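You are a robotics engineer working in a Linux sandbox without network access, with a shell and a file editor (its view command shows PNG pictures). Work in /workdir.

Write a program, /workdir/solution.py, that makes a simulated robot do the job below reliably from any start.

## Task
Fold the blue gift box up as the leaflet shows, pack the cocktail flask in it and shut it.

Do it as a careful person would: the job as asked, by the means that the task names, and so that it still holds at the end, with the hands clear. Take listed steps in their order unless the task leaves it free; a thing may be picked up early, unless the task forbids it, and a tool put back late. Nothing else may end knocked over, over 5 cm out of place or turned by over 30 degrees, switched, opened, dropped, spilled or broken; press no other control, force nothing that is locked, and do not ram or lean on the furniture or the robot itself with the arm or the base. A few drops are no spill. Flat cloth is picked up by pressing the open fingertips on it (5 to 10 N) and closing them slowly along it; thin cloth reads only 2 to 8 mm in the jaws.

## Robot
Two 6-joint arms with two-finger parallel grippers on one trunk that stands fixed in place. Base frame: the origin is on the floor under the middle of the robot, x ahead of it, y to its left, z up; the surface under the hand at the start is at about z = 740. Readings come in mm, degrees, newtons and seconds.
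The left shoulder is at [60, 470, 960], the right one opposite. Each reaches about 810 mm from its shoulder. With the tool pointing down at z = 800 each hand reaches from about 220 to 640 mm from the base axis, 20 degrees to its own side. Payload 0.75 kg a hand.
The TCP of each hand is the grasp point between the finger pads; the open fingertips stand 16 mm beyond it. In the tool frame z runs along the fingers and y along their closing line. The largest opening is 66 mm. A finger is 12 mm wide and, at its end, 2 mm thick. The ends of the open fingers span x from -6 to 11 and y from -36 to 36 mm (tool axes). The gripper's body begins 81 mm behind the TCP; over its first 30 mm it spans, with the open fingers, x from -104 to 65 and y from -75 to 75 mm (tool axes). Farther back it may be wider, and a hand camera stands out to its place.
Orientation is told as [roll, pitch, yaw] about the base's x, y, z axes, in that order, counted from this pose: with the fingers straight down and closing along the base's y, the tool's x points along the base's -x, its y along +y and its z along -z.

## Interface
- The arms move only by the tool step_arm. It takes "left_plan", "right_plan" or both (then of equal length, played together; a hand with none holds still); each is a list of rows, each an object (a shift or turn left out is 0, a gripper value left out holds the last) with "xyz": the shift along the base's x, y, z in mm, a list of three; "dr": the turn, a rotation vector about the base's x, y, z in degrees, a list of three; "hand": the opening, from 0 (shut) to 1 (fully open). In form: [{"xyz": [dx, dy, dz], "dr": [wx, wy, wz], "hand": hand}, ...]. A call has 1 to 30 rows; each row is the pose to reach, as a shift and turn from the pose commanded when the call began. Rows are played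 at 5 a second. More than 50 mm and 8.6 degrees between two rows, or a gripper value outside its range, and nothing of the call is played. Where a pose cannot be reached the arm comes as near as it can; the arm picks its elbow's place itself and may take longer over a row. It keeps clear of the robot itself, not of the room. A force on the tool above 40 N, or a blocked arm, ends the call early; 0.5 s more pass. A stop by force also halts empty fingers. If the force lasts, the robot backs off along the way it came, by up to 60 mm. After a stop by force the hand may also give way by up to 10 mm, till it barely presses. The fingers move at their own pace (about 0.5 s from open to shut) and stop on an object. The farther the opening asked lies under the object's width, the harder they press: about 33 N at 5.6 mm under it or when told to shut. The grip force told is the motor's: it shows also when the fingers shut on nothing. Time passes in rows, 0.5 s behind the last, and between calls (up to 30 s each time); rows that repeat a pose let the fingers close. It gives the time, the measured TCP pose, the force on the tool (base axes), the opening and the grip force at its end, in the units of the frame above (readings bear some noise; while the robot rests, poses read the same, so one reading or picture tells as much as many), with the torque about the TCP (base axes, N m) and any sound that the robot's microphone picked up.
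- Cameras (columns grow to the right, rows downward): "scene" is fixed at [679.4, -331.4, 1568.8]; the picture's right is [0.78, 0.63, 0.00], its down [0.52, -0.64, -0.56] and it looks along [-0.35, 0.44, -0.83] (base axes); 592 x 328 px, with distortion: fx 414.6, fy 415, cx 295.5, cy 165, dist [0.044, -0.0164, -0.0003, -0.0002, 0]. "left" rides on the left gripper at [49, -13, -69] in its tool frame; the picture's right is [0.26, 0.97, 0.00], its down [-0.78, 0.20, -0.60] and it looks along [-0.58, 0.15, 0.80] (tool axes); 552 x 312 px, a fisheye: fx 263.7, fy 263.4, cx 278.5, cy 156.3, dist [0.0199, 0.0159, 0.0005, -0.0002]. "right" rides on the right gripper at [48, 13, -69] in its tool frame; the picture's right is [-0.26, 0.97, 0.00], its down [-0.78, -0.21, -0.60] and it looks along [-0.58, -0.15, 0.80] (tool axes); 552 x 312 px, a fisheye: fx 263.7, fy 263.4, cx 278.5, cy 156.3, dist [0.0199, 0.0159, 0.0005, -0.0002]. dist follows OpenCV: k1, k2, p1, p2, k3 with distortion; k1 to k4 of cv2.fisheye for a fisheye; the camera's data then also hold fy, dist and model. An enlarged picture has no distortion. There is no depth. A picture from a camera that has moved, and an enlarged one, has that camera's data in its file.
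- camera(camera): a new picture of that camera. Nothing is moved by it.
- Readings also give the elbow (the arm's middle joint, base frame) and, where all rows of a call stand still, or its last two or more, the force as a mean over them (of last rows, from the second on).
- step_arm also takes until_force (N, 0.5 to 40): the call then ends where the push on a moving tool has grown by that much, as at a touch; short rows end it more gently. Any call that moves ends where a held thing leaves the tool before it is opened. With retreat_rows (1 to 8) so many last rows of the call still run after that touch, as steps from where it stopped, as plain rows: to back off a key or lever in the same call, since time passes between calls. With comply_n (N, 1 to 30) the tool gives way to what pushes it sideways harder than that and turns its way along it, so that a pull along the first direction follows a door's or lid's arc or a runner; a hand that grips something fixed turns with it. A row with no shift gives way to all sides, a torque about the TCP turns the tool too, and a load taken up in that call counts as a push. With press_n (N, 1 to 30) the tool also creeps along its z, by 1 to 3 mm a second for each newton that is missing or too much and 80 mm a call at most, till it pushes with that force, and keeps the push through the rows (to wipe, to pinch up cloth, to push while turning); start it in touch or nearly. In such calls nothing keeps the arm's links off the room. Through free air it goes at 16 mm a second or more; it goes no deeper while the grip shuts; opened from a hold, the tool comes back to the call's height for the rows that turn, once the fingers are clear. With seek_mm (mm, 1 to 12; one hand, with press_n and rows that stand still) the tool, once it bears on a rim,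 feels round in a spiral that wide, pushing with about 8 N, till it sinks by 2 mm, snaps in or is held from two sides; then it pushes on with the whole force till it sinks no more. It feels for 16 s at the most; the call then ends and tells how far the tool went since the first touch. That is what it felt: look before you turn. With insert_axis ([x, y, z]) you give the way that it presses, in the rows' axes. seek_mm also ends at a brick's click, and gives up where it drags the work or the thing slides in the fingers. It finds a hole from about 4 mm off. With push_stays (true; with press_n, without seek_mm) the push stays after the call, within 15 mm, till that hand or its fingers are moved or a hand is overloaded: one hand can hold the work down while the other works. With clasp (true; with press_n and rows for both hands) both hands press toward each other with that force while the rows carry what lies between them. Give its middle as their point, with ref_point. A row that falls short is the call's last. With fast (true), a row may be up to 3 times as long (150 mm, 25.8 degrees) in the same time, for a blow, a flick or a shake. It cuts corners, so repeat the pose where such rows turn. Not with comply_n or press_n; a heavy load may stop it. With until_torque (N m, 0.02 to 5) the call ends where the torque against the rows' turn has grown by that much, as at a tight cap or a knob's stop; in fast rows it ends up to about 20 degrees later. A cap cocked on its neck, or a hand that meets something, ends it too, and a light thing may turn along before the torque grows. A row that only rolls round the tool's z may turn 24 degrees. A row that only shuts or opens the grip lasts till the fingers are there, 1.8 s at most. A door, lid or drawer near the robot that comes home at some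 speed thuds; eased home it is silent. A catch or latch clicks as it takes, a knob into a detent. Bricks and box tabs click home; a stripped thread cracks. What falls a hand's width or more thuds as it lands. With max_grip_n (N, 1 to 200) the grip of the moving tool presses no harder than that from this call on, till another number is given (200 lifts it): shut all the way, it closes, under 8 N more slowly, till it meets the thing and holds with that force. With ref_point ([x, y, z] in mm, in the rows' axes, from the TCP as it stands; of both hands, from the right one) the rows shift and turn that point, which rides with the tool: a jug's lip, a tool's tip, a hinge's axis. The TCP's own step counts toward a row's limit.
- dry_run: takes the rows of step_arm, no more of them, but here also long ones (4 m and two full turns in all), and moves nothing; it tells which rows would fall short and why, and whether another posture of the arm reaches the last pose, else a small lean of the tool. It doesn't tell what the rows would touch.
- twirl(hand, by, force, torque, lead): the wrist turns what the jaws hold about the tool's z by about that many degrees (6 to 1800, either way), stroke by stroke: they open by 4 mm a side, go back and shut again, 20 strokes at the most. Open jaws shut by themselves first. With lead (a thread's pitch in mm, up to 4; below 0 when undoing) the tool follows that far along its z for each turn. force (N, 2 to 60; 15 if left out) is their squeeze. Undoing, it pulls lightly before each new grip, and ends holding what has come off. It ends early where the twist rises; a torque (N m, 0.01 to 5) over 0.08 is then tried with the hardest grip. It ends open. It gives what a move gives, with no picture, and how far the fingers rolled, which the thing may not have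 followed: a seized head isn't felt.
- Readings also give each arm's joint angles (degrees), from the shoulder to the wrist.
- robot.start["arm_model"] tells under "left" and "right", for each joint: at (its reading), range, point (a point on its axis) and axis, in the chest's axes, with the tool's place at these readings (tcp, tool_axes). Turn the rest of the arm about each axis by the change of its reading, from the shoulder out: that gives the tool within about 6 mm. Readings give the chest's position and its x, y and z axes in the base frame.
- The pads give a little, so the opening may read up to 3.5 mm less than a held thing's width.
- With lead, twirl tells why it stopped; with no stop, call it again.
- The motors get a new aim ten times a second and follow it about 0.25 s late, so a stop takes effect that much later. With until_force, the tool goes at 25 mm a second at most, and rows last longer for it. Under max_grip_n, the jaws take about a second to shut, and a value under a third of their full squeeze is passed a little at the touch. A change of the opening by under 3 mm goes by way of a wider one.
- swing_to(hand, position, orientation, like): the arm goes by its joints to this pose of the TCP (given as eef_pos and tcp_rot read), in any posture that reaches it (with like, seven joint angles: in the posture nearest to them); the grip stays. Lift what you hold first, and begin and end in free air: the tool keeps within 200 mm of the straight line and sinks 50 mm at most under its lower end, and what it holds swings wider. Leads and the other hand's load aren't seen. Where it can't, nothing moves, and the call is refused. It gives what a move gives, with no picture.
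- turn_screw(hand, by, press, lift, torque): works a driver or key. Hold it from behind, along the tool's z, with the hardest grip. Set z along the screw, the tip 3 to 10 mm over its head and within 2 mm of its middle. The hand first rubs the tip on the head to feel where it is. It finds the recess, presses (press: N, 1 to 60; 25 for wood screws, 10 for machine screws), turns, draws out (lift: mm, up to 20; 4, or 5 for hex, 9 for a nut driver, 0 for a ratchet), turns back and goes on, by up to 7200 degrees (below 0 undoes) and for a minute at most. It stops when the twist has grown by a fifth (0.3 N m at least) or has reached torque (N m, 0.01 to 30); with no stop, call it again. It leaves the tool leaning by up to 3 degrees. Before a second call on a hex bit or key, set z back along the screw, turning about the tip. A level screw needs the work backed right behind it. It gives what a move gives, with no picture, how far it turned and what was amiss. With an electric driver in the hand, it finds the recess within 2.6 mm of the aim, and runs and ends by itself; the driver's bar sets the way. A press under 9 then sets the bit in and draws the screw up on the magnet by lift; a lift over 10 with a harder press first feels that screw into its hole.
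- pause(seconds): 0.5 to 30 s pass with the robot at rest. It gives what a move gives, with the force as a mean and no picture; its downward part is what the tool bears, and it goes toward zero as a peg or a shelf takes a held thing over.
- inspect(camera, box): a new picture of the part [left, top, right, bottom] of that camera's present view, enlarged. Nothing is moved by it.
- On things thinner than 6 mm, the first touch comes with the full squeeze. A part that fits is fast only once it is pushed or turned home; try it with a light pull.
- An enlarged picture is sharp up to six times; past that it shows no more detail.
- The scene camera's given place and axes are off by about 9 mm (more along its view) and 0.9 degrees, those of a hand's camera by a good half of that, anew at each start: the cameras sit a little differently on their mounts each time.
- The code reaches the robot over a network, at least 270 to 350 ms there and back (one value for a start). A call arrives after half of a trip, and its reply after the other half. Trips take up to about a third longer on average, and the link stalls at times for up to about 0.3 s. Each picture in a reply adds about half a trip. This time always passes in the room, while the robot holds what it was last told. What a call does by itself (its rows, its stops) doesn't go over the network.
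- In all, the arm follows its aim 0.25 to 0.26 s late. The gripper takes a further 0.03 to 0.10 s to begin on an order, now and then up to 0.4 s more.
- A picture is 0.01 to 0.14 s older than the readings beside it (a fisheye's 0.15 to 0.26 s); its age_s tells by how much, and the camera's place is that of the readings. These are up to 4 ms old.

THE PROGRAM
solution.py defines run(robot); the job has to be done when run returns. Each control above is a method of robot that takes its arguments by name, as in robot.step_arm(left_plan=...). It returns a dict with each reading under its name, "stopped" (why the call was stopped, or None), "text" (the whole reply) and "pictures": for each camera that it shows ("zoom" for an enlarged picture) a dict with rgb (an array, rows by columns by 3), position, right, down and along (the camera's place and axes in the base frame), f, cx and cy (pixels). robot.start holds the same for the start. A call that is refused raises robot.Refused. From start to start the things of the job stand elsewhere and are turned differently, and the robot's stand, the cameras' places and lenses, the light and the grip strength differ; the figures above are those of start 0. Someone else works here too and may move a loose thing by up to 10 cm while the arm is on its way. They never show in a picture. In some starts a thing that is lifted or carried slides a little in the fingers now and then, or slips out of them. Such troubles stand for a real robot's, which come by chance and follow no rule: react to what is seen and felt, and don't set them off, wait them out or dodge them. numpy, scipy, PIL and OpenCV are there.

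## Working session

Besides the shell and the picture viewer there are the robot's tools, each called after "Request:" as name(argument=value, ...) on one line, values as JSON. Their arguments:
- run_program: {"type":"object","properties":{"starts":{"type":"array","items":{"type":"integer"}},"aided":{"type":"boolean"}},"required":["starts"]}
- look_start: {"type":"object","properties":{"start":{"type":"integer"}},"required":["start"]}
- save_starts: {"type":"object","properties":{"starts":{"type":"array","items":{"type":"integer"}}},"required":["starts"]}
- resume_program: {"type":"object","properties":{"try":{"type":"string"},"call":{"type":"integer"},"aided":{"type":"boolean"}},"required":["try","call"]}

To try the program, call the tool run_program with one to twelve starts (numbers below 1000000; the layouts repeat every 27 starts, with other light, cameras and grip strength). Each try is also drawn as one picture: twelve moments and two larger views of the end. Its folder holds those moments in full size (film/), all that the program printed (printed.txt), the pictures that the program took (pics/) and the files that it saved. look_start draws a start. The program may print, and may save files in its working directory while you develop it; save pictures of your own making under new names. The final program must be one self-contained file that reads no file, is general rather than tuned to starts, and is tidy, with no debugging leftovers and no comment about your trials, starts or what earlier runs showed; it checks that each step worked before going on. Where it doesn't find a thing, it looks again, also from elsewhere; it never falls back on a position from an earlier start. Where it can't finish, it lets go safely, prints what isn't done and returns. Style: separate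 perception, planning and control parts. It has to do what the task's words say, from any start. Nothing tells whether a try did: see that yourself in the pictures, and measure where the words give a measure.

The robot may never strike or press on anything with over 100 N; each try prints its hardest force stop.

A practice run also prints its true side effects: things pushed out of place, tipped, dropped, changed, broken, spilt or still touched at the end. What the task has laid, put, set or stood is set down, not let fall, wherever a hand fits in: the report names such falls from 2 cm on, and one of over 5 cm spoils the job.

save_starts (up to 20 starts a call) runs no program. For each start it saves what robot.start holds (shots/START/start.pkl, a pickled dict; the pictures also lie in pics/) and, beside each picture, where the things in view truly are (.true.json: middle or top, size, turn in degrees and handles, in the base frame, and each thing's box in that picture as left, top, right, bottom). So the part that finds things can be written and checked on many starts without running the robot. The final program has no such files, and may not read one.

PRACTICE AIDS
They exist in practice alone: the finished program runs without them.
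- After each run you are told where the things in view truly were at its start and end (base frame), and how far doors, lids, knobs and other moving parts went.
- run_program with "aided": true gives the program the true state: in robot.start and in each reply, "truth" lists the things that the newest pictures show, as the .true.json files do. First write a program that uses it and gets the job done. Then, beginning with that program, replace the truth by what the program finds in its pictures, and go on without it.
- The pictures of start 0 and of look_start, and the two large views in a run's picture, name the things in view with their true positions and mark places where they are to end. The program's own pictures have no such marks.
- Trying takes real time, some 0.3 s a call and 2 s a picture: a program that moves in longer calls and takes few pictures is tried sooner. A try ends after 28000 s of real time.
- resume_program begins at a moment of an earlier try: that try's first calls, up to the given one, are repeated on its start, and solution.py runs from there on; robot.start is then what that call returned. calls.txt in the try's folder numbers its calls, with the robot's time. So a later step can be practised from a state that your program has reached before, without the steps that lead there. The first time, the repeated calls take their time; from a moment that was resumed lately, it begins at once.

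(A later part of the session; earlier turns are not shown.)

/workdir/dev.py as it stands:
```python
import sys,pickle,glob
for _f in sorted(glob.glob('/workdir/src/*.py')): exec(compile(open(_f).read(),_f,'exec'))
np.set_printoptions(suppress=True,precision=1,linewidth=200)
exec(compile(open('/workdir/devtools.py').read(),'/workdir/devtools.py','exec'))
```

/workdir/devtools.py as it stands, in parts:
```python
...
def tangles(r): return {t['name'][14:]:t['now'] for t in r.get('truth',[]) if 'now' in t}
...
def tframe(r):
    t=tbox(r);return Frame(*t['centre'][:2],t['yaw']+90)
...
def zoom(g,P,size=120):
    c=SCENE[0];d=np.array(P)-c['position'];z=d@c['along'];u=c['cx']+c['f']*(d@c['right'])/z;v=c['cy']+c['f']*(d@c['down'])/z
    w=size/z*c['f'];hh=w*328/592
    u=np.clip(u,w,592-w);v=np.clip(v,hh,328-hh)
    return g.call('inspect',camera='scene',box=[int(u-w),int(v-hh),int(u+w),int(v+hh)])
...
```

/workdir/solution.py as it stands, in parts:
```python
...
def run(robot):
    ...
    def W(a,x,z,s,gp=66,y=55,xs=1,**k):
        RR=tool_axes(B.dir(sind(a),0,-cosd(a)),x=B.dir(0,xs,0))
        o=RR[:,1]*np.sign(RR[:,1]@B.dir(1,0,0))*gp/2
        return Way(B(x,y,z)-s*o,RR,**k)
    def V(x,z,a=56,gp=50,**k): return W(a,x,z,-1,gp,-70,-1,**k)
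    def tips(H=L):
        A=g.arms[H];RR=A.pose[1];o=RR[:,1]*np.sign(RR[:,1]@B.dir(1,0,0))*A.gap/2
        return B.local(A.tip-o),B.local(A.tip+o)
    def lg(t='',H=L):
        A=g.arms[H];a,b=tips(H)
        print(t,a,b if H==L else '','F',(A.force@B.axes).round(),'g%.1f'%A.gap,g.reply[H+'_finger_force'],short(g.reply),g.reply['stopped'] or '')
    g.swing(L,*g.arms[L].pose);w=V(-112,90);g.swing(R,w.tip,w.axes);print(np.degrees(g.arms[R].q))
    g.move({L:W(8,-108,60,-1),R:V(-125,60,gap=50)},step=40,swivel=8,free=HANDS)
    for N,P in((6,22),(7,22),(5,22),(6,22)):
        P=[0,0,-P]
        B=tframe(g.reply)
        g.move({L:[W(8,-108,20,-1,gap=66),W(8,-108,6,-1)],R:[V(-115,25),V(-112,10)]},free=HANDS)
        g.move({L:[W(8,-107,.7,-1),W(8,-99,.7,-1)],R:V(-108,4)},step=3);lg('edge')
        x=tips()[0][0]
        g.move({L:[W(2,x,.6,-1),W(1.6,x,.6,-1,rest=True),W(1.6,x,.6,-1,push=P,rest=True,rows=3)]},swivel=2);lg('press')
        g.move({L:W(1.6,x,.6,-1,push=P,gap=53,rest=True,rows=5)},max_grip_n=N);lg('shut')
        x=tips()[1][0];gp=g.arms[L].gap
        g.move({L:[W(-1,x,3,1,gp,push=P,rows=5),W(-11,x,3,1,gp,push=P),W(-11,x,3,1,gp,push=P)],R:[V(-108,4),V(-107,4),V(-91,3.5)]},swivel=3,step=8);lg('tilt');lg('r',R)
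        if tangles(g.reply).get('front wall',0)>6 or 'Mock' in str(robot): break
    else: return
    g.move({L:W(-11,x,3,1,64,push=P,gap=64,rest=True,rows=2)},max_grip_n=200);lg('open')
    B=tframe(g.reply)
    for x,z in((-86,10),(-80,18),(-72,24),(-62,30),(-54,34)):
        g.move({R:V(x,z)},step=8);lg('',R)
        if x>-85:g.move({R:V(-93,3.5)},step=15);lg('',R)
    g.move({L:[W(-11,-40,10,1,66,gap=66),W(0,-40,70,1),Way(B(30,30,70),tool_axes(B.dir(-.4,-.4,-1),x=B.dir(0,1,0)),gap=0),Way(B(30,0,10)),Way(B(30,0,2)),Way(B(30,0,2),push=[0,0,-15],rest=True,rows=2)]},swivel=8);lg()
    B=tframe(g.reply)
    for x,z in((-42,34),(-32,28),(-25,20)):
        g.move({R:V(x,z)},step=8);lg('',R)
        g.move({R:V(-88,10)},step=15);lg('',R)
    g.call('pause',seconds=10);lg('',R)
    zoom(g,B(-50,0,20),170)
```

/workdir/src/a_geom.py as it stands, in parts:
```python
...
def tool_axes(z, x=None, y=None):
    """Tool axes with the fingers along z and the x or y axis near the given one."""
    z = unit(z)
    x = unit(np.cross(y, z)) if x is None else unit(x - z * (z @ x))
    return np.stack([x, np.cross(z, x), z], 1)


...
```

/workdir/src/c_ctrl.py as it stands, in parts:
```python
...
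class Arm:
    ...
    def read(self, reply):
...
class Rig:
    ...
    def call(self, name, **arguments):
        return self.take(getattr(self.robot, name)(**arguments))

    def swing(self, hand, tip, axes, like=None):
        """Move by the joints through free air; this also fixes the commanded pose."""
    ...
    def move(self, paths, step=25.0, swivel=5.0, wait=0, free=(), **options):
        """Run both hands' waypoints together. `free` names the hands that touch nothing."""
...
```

```bash
cd /workdir && sed -i 's/swivel=8/swivel=6/g' solution.py; python3 mock.py 25 | sed -n '1p;$p'
```

```text
[ 50.   21.1 122.8 -26.4 -21.3 -77.5]
 [-93.  -70.    3.6]  F [0. 0. 0.] g50.0 0  box 365 58 741 h59 t0 Traceback (most recent call last):
  File "/workdir/mock.py", line 43, in <module>
    m=Mock(st);runpy.run_path(sys.argv[2] if len(sys.argv)>2 else '/workdir/solution.py')['run'](m);print('MOCK done: %d calls %.0f s'%(m.n,m.t))
               ~~~~~~~~~~~~~~~~~~~~~~~~~~~~~~~~~~~~~~~~~~~~~~~~~~~~~~~~~~~~~~~~~~~~~~~~~~~~~~~~~^^^
  File "/workdir/solution.py", line 34, in run
    g.move({L:[W(-11,-40,10,1,66,gap=66),W(0,-40,70,1),Way(B(30,30,70),tool_axes(B.dir(-.4,-.4,-1),x=B.dir(0,1,0)),gap=0),Way(B(30,0,10)),Way(B(30,0,2)),Way(B(30,0,2),push=[0,0,-15],rest=True,rows=2)]},swivel=6);lg()
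    ~~~~~~^^^^^^^^^^^^^^^^^^^^^^^^^^^^^^^^^^^^^^^^^^^^^^^^^^^^^^^^^^^^^^^^^^^^^^^^^^^^^^^^^^^^^^^^^^^^^^^^^^^^^^^^^^^^^^^^^^^^^^^^^^^^^^^^^^^^^^^^^^^^^^^^^^^^^^^^^^^^^^^^^^^^^^^^^^^^^^^^^^^^^^^^^^^^^^^^^^^^^^^^^
  File "/workdir/src/c_ctrl.py", line 161, in move
    reply = self.call("step_arm", **plans, **options)
  File "/workdir/src/c_ctrl.py", line 116, in call
    return self.take(getattr(self.robot, name)(**arguments))
                     ~~~~~~~~~~~~~~~~~~~~~~~~~^^^^^^^^^^^^^
  File "/workdir/mock.py", line 28, in step_arm
    if np.linalg.norm(d-last[h][0])>50*m or np.linalg.norm(turn_of(T@last[h][1].T))>8.6*m: raise s.Refused('row too long %s %d'%(h,i))
                                                                                           ^^^^^^^^^^^^^^^^^^^^^^^^^^^^^^^^^^^^^^^^^^^
Mock.Refused: row too long left 0
```

Request:
run_program(starts=[25], aided=true)

```text
start 25: the program ran to its end; ended at 72 s after 23 calls; force stops 0; side effects: w box is still touched; w box front is still touched; w box right front ear is still touched; picture: runs/025_start25/film.png
truly, at the start (base frame, mm): blue gift box middle [365.0, 58.0, 741.0], turned -31.0 degrees; cocktail flask middle [637.0, 93.0, 752.0], turned -133.0 degrees; blue gift box inside top [367.0, 61.0, 743.0], turned -31.0 degrees; blue gift box left lid wing middle [363.0, 238.0, 741.0], turned to 0.0 degrees (shut 90.0, open 0.0); blue gift box lid middle [444.0, 188.0, 741.0], turned to -0.0 degrees (shut 90.0, open 0.0); blue gift box tuck flap middle [482.0, 249.0, 741.0], turned to -0.0 degrees (shut 90.0, open 0.0); blue gift box left back ear middle [313.0, 178.0, 741.0], turned to 0.0 degrees (shut 90.0, open 0.0); blue gift box back wall middle [405.0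, 124.0, 741.0], turned to -0.0 degrees (shut 90.0, open 0.0); blue gift box right front ear middle [417.0, -62.0, 741.0], turned to -0.0 degrees (shut 90.0, open 0.0); blue gift box front wall middle [325.0, -8.0, 741.0], turned to 0.0 degrees (shut 90.0, open 0.0); leaflet middle [544.0, 420.0, 873.0], turned -36.0 degrees; blue gift box right lid wing middle [526.0, 139.0, 741.0], turned to 0.0 degrees (shut 90.0, open 0.0); blue gift box left outer wall middle [268.0, 117.0, 741.0], turned to -0.0 degrees (shut 90.0, open 0.0); blue gift box left wall top middle [243.0, 132.0, 741.0], turned to -0.0 degrees (shut 90.0, open 0.0); blue gift box right outer wall middle [463.0, -1.0, 741.0], turned to -0.0 degrees (shut 90.0, open 0.0); blue gift box right back ear middle [496.0, 67.0, 741.0], turned to 0.0 degrees (shut 90.0, open 0.0)
truly, at the end (base frame, mm): blue gift box middle [358.0, 81.0, 741.0], turned -31.0 degrees; cocktail flask middle [637.0, 93.0, 752.0], turned -133.0 degrees; blue gift box inside top [360.0, 84.0, 743.0], turned -31.0 degrees; blue gift box right front ear middle [410.0, -40.0, 742.0], turned to 0.2 degrees (shut 90.0, open 0.0); blue gift box front wall middle [318.0, 15.0, 741.0], turned to 0.0 degrees (shut 90.0, open 0.0); blue gift box left front ear middle [227.0, 72.0, 742.0], turned to 0.1 degrees (shut 90.0, open 0.0); blue gift box left outer wall middle [261.0, 140.0, 742.0], turned to 0.4 degrees (shut 90.0, open 0.0); blue gift box right outer wall middle [455.0, 21.0, 742.0], turned to 0.2 degrees (shut 90.0, open 0.0); blue gift box left wall top middle [236.0, 155.0, 742.0], turned to -0.0 degrees (shut 90.0, open 0.0); blue gift box right wall top middle [480.0, 6.0, 742.0], turned to -0.0 degrees (shut 90.0, open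 0.0); blue gift box right inner wall middle [504.0, -9.0, 742.0], turned to -0.0 degrees (shut 90.0, open 0.0); blue gift box left inner wall middle [212.0, 170.0, 742.0], turned to -0.0 degrees (shut 90.0, open 0.0); blue gift box back wall middle [398.0, 146.0, 742.0], turned to 0.0 degrees (shut 90.0, open 0.0); blue gift box left back ear middle [306.0, 201.0, 742.0], turned to 0.0 degrees (shut 90.0, open 0.0); blue gift box right back ear middle [489.0, 89.0, 742.0], turned to 0.0 degrees (shut 90.0, open 0.0); blue gift box lid middle [437.0, 211.0, 742.0], turned to -0.0 degrees (shut 90.0, open 0.0)
truly, parts that move: blue gift box left lid wing turns from 90 (shut) to 0 (open) degrees: 0 at the start, 0 to 0 on the way, 0 at the end; blue gift box lid turns from 90 (shut) to 0 (open) degrees: -0 at the start, -0 to -0 on the way, -0 at the end; blue gift box tuck flap turns from 90 (shut) to 0 (open) degrees: -0 at the start, -0 to -0 on the way, -0 at the end; blue gift box left back ear turns from 90 (shut) to 0 (open) degrees: 0 at the start, 0 to 0 on the way, 0 at the end; blue gift box back wall turns from 90 (shut) to 0 (open) degrees: -0 at the start, -0 to -0 on the way, 0 at the end; blue gift box right front ear turns from 90 (shut) to 0 (open) degrees: -0 at the start, -0 to 0.2 on the way, 0.2 at the end; blue gift box front wall turns from 90 (shut) to 0 (open) degrees: 0 at the start, 0 to 0.2 on the way, 0 at the end; blue gift box right lid wing turns from 90 (shut) to 0 (open) degrees: 0 at the start, 0 to 0 on the way, 0 at the end
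[ 49.9  21.2 122.8 -26.5 -21.4 -77.4]
edge [-102.5   55.7    1.2] [-37.1  55.5  10.3] F [ -9. -11.  -2.] g66.0 0.0  box 365 58 741 h59 t0 
press [-103.    56.     0.7] [-37.1  55.6   2.8] F [-7. -7. 23.] g66.0 0.2  box 365 58 741 h59 t0 
shut [-102.1   56.1    0.7] [-37.1  55.6   2.8] F [-1. -4. 23.] g65.0 4.5  box 365 58 741 h59 t0 
tilt [-88.6  57.3  12. ] [-35.4  56.7   3. ] F [-3. -5. 18.] g54.0 0.1  box 365 61 741 h60 t0 
r [-90.2 -71.    4.7]  F [-6.  1.  5.] g49.8 0.0  box 365 61 741 h60 t0 
edge [-103.    55.3    1.3] [-37.6  54.8  10.2] F [ -9. -11.  -4.] g66.0 0.1  box 364 64 741 h59 t0 
press [-103.6   53.1    0.7] [-37.8  52.9   2.8] F [-6. -8. 20.] g65.8 0.0  box 364 64 741 h59 t0 
shut [-99.9  53.5   0.7] [-38.3  53.3   2.9] F [-4. -7. 20.] g61.6 6.5  box 363 63 741 h59 t0 
tilt [-88.4  55.7  11.9] [-36.9  54.9   3.1] F [-2. -5. 15.] g52.3 0.0  box 363 66 741 h60 t0 
r [-89.8 -70.3   4.9]  F [-7.  1.  6.] g49.8 0.0  box 363 66 741 h60 t0 
edge [-101.2   51.8    1.1] [-35.8  51.8   9.8] F [ -8. -10.  -5.] g66.0 0.0  box 361 71 742 h59 t0 
press [-102.7   52.     1. ] [-37.3  51.6   2.8] F [-5. -7. 17.] g65.4 0.1  box 361 71 741 h59 t0 
shut [-97.9  52.1   0.7] [-37.2  51.7   2.7] F [-3. -4. 20.] g60.7 6.1  box 361 71 741 h59 t0 
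tilt [-88.2  54.1  12.4] [-36.   53.3   3.2] F [-2. -5. 15.] g53.0 0.0  box 360 73 741 h59 t0 
r [-89.8 -71.1   4.8]  F [-6. -0.  5.] g49.9 0.0  box 360 73 741 h59 t0 
edge [-101.8   51.7    1.4] [-36.4  51.8  10.2] F [ -8. -10.  -5.] g66.0 0.0  box 359 78 741 h58 t0 
press [-102.5   51.7    0.7] [-37.   51.2   2.8] F [-6. -7. 18.] g65.6 0.1  box 359 78 741 h58 t0 
shut [-98.1  51.9   0.9] [-37.   51.4   2.9] F [-1. -3. 22.] g61.2 5.6  box 359 78 741 h58 t0 
tilt [-86.5  54.1  12.3] [-35.3  53.2   3.2] F [-2. -3. 13.] g52.0 0.1  box 358 81 741 h59 t0 
r [-89.4 -70.6   4.8]  F [-5.  0.  4.] g49.9 0.1  box 358 81 741 h59 t0
```

```bash
cd /workdir && cp solution.py tmp/exp25.py && python3 - <<'EOF'
s=open('/workdir/solution.py').read()
a=s.index("    g.swing(L,*g.arms")
s=s[:a]+'''    g.swing(L,*g.arms[L].pose);g.swing(R,vec(300,-200,950),TOOL_DOWN)
    g.move({L:W(8,-108,60,-1)},step=35,swivel=6,free=HANDS)
    for N,P in((3,22),(6,22),(10,24),(15,26)):
        P=[0,0,-P]
        g.move({L:[W(8,-108,20,-1,gap=66)]},free=HANDS,max_grip_n=200)
        B=tframe(g.reply)
        g.move({L:[W(8,-108,6,-1)]},free=HANDS)
        g.move({L:[W(8,-107,.7,-1),W(8,-99,.7,-1)]},step=3)
        x=tips()[0][0]
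        g.move({L:[W(3,x,.3,-1),W(2.3,x,0,-1,rest=True),W(2.3,x,0,-1,push=P,rest=True,rows=3)]},swivel=2)
        g.move({L:W(2.3,x,0,-1,push=P,gap=50,rest=True,rows=5)},max_grip_n=N);B=tframe(g.reply);lg('shut%d'%N)
        x=tips()[1][0];gp=g.arms[L].gap
        for a in(0,-3,-6,-9,-12,-16,-20,-25,-30):
            g.move({L:W(a,x,3,1,gp,push=P,rows=2)});lg(a)
            if g.arms[L].gap<51.5 and tangles(g.reply).get('front wall',0)<1: break
'''
open('/workdir/solution.py','w').write(s)
EOF
python3 mock.py 25 | tail -1
```

```text
MOCK done: 27 calls 46 s
```

Request:
run_program(starts=[25], aided=true)

```text
start 25: the program ran to its end; ended at 92 s after 45 calls; force stops 0; side effects: w box is still touched; picture: runs/026_start25/film.png
truly, at the start (base frame, mm): blue gift box middle [365.0, 58.0, 741.0], turned -31.0 degrees; cocktail flask middle [637.0, 93.0, 752.0], turned -133.0 degrees; blue gift box inside top [367.0, 61.0, 743.0], turned -31.0 degrees; blue gift box left lid wing middle [363.0, 238.0, 741.0], turned to 0.0 degrees (shut 90.0, open 0.0); blue gift box lid middle [444.0, 188.0, 741.0], turned to -0.0 degrees (shut 90.0, open 0.0); blue gift box tuck flap middle [482.0, 249.0, 741.0], turned to -0.0 degrees (shut 90.0, open 0.0); blue gift box left back ear middle [313.0, 178.0, 741.0], turned to 0.0 degrees (shut 90.0, open 0.0); blue gift box back wall middle [405.0, 124.0, 741.0], turned to -0.0 degrees (shut 90.0, open 0.0); blue gift box right front ear middle [417.0, -62.0, 741.0], turned to -0.0 degrees (shut 90.0, open 0.0); blue gift box front wall middle [325.0, -8.0, 741.0], turned to 0.0 degrees (shut 90.0, open 0.0); leaflet middle [544.0, 420.0, 873.0], turned -36.0 degrees; blue gift box right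 lid wing middle [526.0, 139.0, 741.0], turned to 0.0 degrees (shut 90.0, open 0.0); blue gift box left outer wall middle [268.0, 117.0, 741.0], turned to -0.0 degrees (shut 90.0, open 0.0); blue gift box left wall top middle [243.0, 132.0, 741.0], turned to -0.0 degrees (shut 90.0, open 0.0); blue gift box right outer wall middle [463.0, -1.0, 741.0], turned to -0.0 degrees (shut 90.0, open 0.0); blue gift box right back ear middle [496.0, 67.0, 741.0], turned to 0.0 degrees (shut 90.0, open 0.0)
truly, at the end (base frame, mm): blue gift box middle [359.0, 70.0, 741.0], turned -34.0 degrees; cocktail flask middle [637.0, 93.0, 752.0], turned -133.0 degrees; blue gift box inside top [361.0, 74.0, 743.0], turned -34.0 degrees; blue gift box left front ear middle [228.0, 69.0, 743.0], turned to 0.1 degrees (shut 90.0, open 0.0); blue gift box front wall middle [316.0, 7.0, 743.0], turned to 3.6 degrees (shut 90.0, open 0.0); blue gift box left outer wall middle [265.0, 135.0, 742.0], turned to 0.2 degrees (shut 90.0, open 0.0); blue gift box left wall top middle [241.0, 151.0, 742.0], turned to -0.0 degrees (shut 90.0, open 0.0); blue gift box left inner wall middle [218.0, 167.0, 742.0], turned to -0.0 degrees (shut 90.0, open 0.0); blue gift box left back ear middle [314.0, 193.0, 742.0], turned to 0.1 degrees (shut 90.0, open 0.0); blue gift box back wall middle [403.0, 134.0, 742.0], turned to 0.1 degrees (shut 90.0, open 0.0); blue gift box right front ear middle [405.0, -53.0, 743.0], turned to 0.0 degrees (shut 90.0, open 0.0); blue gift box right outer wall middle [453.0, 6.0, 742.0], turned to 0.4 degrees (shut 90.0, open 0.0); blue gift box right wall top middle [477.0, -11.0, 742.0], turned to -0.0 degrees (shut 90.0, open 0.0); blue gift box right back ear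 middle [490.0, 72.0, 742.0], turned to 0.4 degrees (shut 90.0, open 0.0); blue gift box left lid wing middle [367.0, 251.0, 742.0], turned to 0.0 degrees (shut 90.0, open 0.0); blue gift box lid middle [445.0, 196.0, 742.0], turned to -0.0 degrees (shut 90.0, open 0.0)
truly, parts that move: blue gift box left lid wing turns from 90 (shut) to 0 (open) degrees: 0 at the start, 0 to 0 on the way, 0 at the end; blue gift box lid turns from 90 (shut) to 0 (open) degrees: -0 at the start, -0 to -0 on the way, -0 at the end; blue gift box tuck flap turns from 90 (shut) to 0 (open) degrees: -0 at the start, -0 to -0 on the way, -0 at the end; blue gift box left back ear turns from 90 (shut) to 0 (open) degrees: 0 at the start, 0 to 0.1 on the way, 0.1 at the end; blue gift box back wall turns from 90 (shut) to 0 (open) degrees: -0 at the start, -0 to 0.1 on the way, 0.1 at the end; blue gift box right front ear turns from 90 (shut) to 0 (open) degrees: -0 at the start, -0 to -0 on the way, 0 at the end; blue gift box front wall turns from 90 (shut) to 0 (open) degrees: 0 at the start, 0 to 19.3 on the way, 3.6 at the end; blue gift box right lid wing turns from 90 (shut) to 0 (open) degrees: 0 at the start, 0 to 0 on the way, 0 at the end
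2.    55.     2.5] [-39.7  54.4   3. ] F [ -7. -12.  14.] g62.3 2.0 fw=2 box 364 57 741 h59 t0 
-3 [-101.5   55.4    5.7] [-39.2  54.6   3.2] F [-6. -9. 16.] g62.3 2.0 fw=5 box 364 57 741 h59 t0 
-6 [-88.8  55.6   7.5] [-39.2  54.7   3.2] F [ 0. -2. 16.] g49.8 0.0  box 364 57 741 h59 t0 
shut6 [-102.9   55.9    0.5] [-40.3  55.7   2.8] F [-1. -1. 20.] g62.6 3.6  box 363 62 741 h58 t0 
0 [-102.8   56.1    2.3] [-40.2  55.8   2.9] F [ -7. -11.  14.] g62.6 4.1 fw=3 box 363 62 741 h58 t0 
-3 [-102.3   56.6    5.5] [-39.9  56.1   2.9] F [-5. -5. 16.] g62.4 6.5 fw=6 box 363 62 741 h58 t0 
-6 [-102.    56.6    8.9] [-40.   56.1   3.3] F [ -8. -10.  15.] g62.2 6.2 fw=10 box 363 62 741 h58 t0 
-9 [-101.3   56.9   11.8] [-39.9  56.1   2.9] F [-7. -9. 16.] g62.0 5.6 fw=13 box 362 62 741 h58 t0 
-12 [-90.1  57.2  12.9] [-39.9  56.    3.2] F [-2. -6. 18.] g51.1 0.0  box 362 62 741 h58 t0 
shut10 [-101.8   54.3    0.6] [-39.6  54.4   2.8] F [-6. -8. 22.] g62.2 8.8  box 361 65 741 h58 t0 
0 [-101.2   55.3    1.9] [-39.3  55.1   2.8] F [-8. -9. 17.] g61.9 8.3 fw=2 box 361 65 741 h57 t0 
-3 [-100.7   55.3    5.3] [-39.   55.    2.9] F [-4. -5. 17.] g61.8 8.8 fw=6 box 361 65 741 h57 t0 
-6 [-100.1   56.1    8.2] [-38.7  55.6   2.9] F [ -7. -12.  17.] g61.6 8.6 fw=9 box 361 66 741 h57 t0 
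-9 [-99.2  56.7  11.5] [-38.4  55.9   3.4] F [ -6. -10.  18.] g61.4 8.7 fw=12 box 361 66 741 h57 t0 
-12 [-89.2  57.   12.6] [-38.9  56.    3.2] F [-3. -6. 19.] g51.2 0.0  box 360 66 741 h57 t0 
shut15 [-102.3   55.6    0.6] [-42.2  55.7   2.8] F [-4. -6. 24.] g60.1 13.2  box 360 70 741 h56 t0 
0 [-102.1   55.6    2.3] [-42.1  55.6   2.9] F [ -6. -11.  18.] g60.0 12.5 fw=2 box 360 70 741 h56 t0 
-3 [-101.8   55.8    5.3] [-41.9  55.7   3.1] F [-7. -9. 20.] g59.9 12.1 fw=5 box 360 70 741 h56 t0 
-6 [-101.5   56.3    8.2] [-41.9  56.    3. ] F [ -8. -11.  19.] g59.8 11.5 fw=9 box 360 70 741 h56 t0 
-9 [-100.7   56.4   11.1] [-41.8  56.    3. ] F [ -7. -10.  21.] g59.5 13.1 fw=12 box 360 70 741 h56 t0 
-12 [-99.5  57.2  14.5] [-41.4  56.4   3.4] F [ -8. -11.  19.] g59.2 12.7 fw=16 box 360 70 741 h56 t0 
-16 [-98.6  57.6  17.7] [-41.5  56.6   3.3] F [ -7. -10.  21.] g58.9 12.1 fw=19 box 359 71 741 h56 t0 
-20 [-90.4  58.6  19.4] [-42.   56.8   3.5] F [-5. -8. 20.] g51.0 0.0 fw=4 box 359 70 741 h56 t0 
-25 [-85.8  58.5  22.3] [-41.7  56.7   3.5] F [-3. -7. 20.] g48.0 0.0 fw=4 box 359 70 741 h56 t0 
-30 [-82.8  59.   25.1] [-41.4  57.2   3.1] F [-1.  2. 33.] g46.9 0.0 fw=4 box 359 70 741 h56 t0
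```

```bash
cd /workdir
python3 - <<'EOF'
s=open('/workdir/solution.py').read()
a=s.index("    g.swing(L,*g.arms")
s=s[:a]+'''    g.swing(L,*g.arms[L].pose);w=V(-112,90);g.swing(R,w.tip,w.axes)
    g.move({L:W(8,-108,60,-1),R:V(-135,40,gap=50)},step=35,swivel=6,free=HANDS)
    for N,P in((15,26),(15,26),(15,26)):
        P=[0,0,-P]
        g.move({L:[W(8,-108,20,-1,gap=66)]},free=HANDS,max_grip_n=200)
        B=tframe(g.reply)
        g.move({L:[W(8,-108,6,-1)]},free=HANDS)
        g.move({L:[W(8,-107,.7,-1),W(8,-99,.7,-1)]},step=3)
        x=tips()[0][0]
        g.move({L:[W(3,x,.3,-1),W(2.3,x,0,-1,rest=True),W(2.3,x,0,-1,push=P,rest=True,rows=3)]},swivel=2)
        g.move({L:W(2.3,x,0,-1,push=P,gap=50,rest=True,rows=5)},max_grip_n=N);B=tframe(g.reply);lg('shut%d'%N)
        x=tips()[1][0];gp=g.arms[L].gap
        g.move({L:[W(-1,x,3,1,gp,push=P,rows=2),W(-30,x,3,1,gp,push=P)]},swivel=5);lg('tilt')
        g.move({L:[W(-30,x,3,1,64,gap=64,rows=2),W(-30,x,15,1,64)]},max_grip_n=200);lg('open')
        if tangles(g.reply).get('front wall',0)>8 or 'Mock' in str(robot): break
    else: return
    g.move({L:[W(-20,-40,60,1),Way(B(30,30,70),tool_axes(B.dir(-.5,-.5,-1),x=B.dir(0,1,0)),gap=0),Way(B(30,-40,30)),Way(B(30,-40,10)),Way(B(30,-40,2)),Way(B(30,-40,2),push=[0,0,-20],rest=True,rows=2)]},swivel=6);lg()
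    B=tframe(g.reply)
    g.move({R:[V(-112,10),V(-110,4),V(-92,4)]},step=15);lg('',R)
    for x,z in((-80,18),(-62,30),(-52,38),(-40,38),(-30,30)):
        g.move({R:V(x,z)},step=8);lg('',R)
        g.move({R:V(-92,5)},step=15);lg('',R)
    g.call('pause',seconds=15);lg('',R)
    zoom(g,B(-50,0,20),170)
'''
s=s.replace("gp,-70,-1","gp,-60,-1")
open('/workdir/solution.py','w').write(s)
EOF
python3 mock.py 25 | tail -1
```

```text
MOCK done: 24 calls 60 s
```

```bash
cd /workdir && ls && cat solution.py && cat dev.py devtools.py
```

```text
__pycache__
dev.py
devtools.py
kin0.py
lib0.py
mock.py
pics
runs
shots
solution.py
src
start0
tmp
vis0.py
exec(open('/workdir/dev.py').read())
def run(robot):
    g=Rig(robot);setcal(g,25);B=tframe(robot.start);SCENE[0]=robot.start['pictures']['scene'];L,R='left','right'
    def W(a,x,z,s,gp=66,y=55,xs=1,**k):
        RR=tool_axes(B.dir(sind(a),0,-cosd(a)),x=B.dir(0,xs,0))
        o=RR[:,1]*np.sign(RR[:,1]@B.dir(1,0,0))*gp/2
        return Way(B(x,y,z)-s*o,RR,**k)
    def V(x,z,a=56,gp=50,**k): return W(a,x,z,-1,gp,-60,-1,**k)
    def tips(H=L):
        A=g.arms[H];RR=A.pose[1];o=RR[:,1]*np.sign(RR[:,1]@B.dir(1,0,0))*A.gap/2
        return B.local(A.tip-o),B.local(A.tip+o)
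    def lg(t='',H=L):
        A=g.arms[H];a,b=tips(H)
        print(t,a,b if H==L else '','F',(A.force@B.axes).round(),'g%.1f'%A.gap,g.reply[H+'_finger_force'],short(g.reply),g.reply['stopped'] or '')
    g.swing(L,*g.arms[L].pose);w=V(-112,90);g.swing(R,w.tip,w.axes)
    g.move({L:W(8,-108,60,-1),R:V(-135,40,gap=50)},step=35,swivel=6,free=HANDS)
    for N,P in((15,26),(15,26),(15,26)):
        P=[0,0,-P]
        g.move({L:[W(8,-108,20,-1,gap=66)]},free=HANDS,max_grip_n=200)
        B=tframe(g.reply)
        g.move({L:[W(8,-108,6,-1)]},free=HANDS)
        g.move({L:[W(8,-107,.7,-1),W(8,-99,.7,-1)]},step=3)
        x=tips()[0][0]
        g.move({L:[W(3,x,.3,-1),W(2.3,x,0,-1,rest=True),W(2.3,x,0,-1,push=P,rest=True,rows=3)]},swivel=2)
        g.move({L:W(2.3,x,0,-1,push=P,gap=50,rest=True,rows=5)},max_grip_n=N);B=tframe(g.reply);lg('shut%d'%N)
        x=tips()[1][0];gp=g.arms[L].gap
        g.move({L:[W(-1,x,3,1,gp,push=P,rows=2),W(-30,x,3,1,gp,push=P)]},swivel=5);lg('tilt')
        g.move({L:[W(-30,x,3,1,64,gap=64,rows=2),W(-30,x,15,1,64)]},max_grip_n=200);lg('open')
        if tangles(g.reply).get('front wall',0)>8 or 'Mock' in str(robot): break
    else: return
    g.move({L:[W(-20,-40,60,1),Way(B(30,30,70),tool_axes(B.dir(-.5,-.5,-1),x=B.dir(0,1,0)),gap=0),Way(B(30,-40,30)),Way(B(30,-40,10)),Way(B(30,-40,2)),Way(B(30,-40,2),push=[0,0,-20],rest=True,rows=2)]},swivel=6);lg()
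    B=tframe(g.reply)
    g.move({R:[V(-112,10),V(-110,4),V(-92,4)]},step=15);lg('',R)
    for x,z in((-80,18),(-62,30),(-52,38),(-40,38),(-30,30)):
        g.move({R:V(x,z)},step=8);lg('',R)
        g.move({R:V(-92,5)},step=15);lg('',R)
    g.call('pause',seconds=15);lg('',R)
    zoom(g,B(-50,0,20),170)
import sys,pickle,glob
for _f in sorted(glob.glob('/workdir/src/*.py')): exec(compile(open(_f).read(),_f,'exec'))
np.set_printoptions(suppress=True,precision=1,linewidth=200)
exec(compile(open('/workdir/devtools.py').read(),'/workdir/devtools.py','exec'))
CAL={25:([-0.33,0.92,-0.94,3.01,2.11,-2.1],[-0.95,-0.3,0.15,3.73,-0.64,3.24]),9:([1.22,-0.17,0.11,-4.5,-0.7,2.25],[-1.37,-0.16,-0.67,3.49,2.33,-0.33]),21:([0.62,0.06,0.02,-1.69,0.17,3.87],[0.77,0.01,-0.09,-1.29,-0.48,2.37])}
def setcal(g,s):
    for h,o in zip(HANDS,CAL[s]): g.arms[h].offset=np.radians(o);g.arms[h].restart(g.arms[h].command)
def tangles(r): return {t['name'][14:]:t['now'] for t in r.get('truth',[]) if 'now' in t}
def tbox(r):
    for t in r.get('truth',[]):
        if t['name']=='blue gift box': return t
def tframe(r):
    t=tbox(r);return Frame(*t['centre'][:2],t['yaw']+90)
def short(r):
    t=tbox(r)
    return ' '.join(''.join(w[0] for w in k.split())+'=%.0f'%v for k,v in sorted(tangles(r).items()) if abs(v)>1)+(' box %.0f %.0f %.0f h%.0f t%.0f'%(*t['centre'],t['yaw']+90,t['tilt']) if t else '')
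def log(g,h,B,tag=''):
    a=g.arms[h];L=g.reply
    print(tag,h[0],B.local(a.tip),'e',B.local(a.tip)-B.local(a.goal[0]),'F',(a.force@B.axes).round(),'g%.0f'%a.gap,short(L),*[l for l in L['text'].split('\n') if 'sound' in l or 'heard' in l or 'short' in l],L['stopped'] or '')
def zoom(g,P,size=120):
    c=SCENE[0];d=np.array(P)-c['position'];z=d@c['along'];u=c['cx']+c['f']*(d@c['right'])/z;v=c['cy']+c['f']*(d@c['down'])/z
    w=size/z*c['f'];hh=w*328/592
    u=np.clip(u,w,592-w);v=np.clip(v,hh,328-hh)
    return g.call('inspect',camera='scene',box=[int(u-w),int(v-hh),int(u+w),int(v+hh)])
SCENE=[None]
LOG=[]
def rec(g):
    for h,a in g.arms.items(): LOG.append(dict(h=h,q=a.q.copy(),qc=a.q_command.copy(),qg=a.q_goal.copy(),F=np.array(g.reply[h+'_ft_force']),T=np.array(g.reply[h+'_torque']),t=g.reply['t']))
    pickle.dump(LOG,open('log.pkl','wb'))
```

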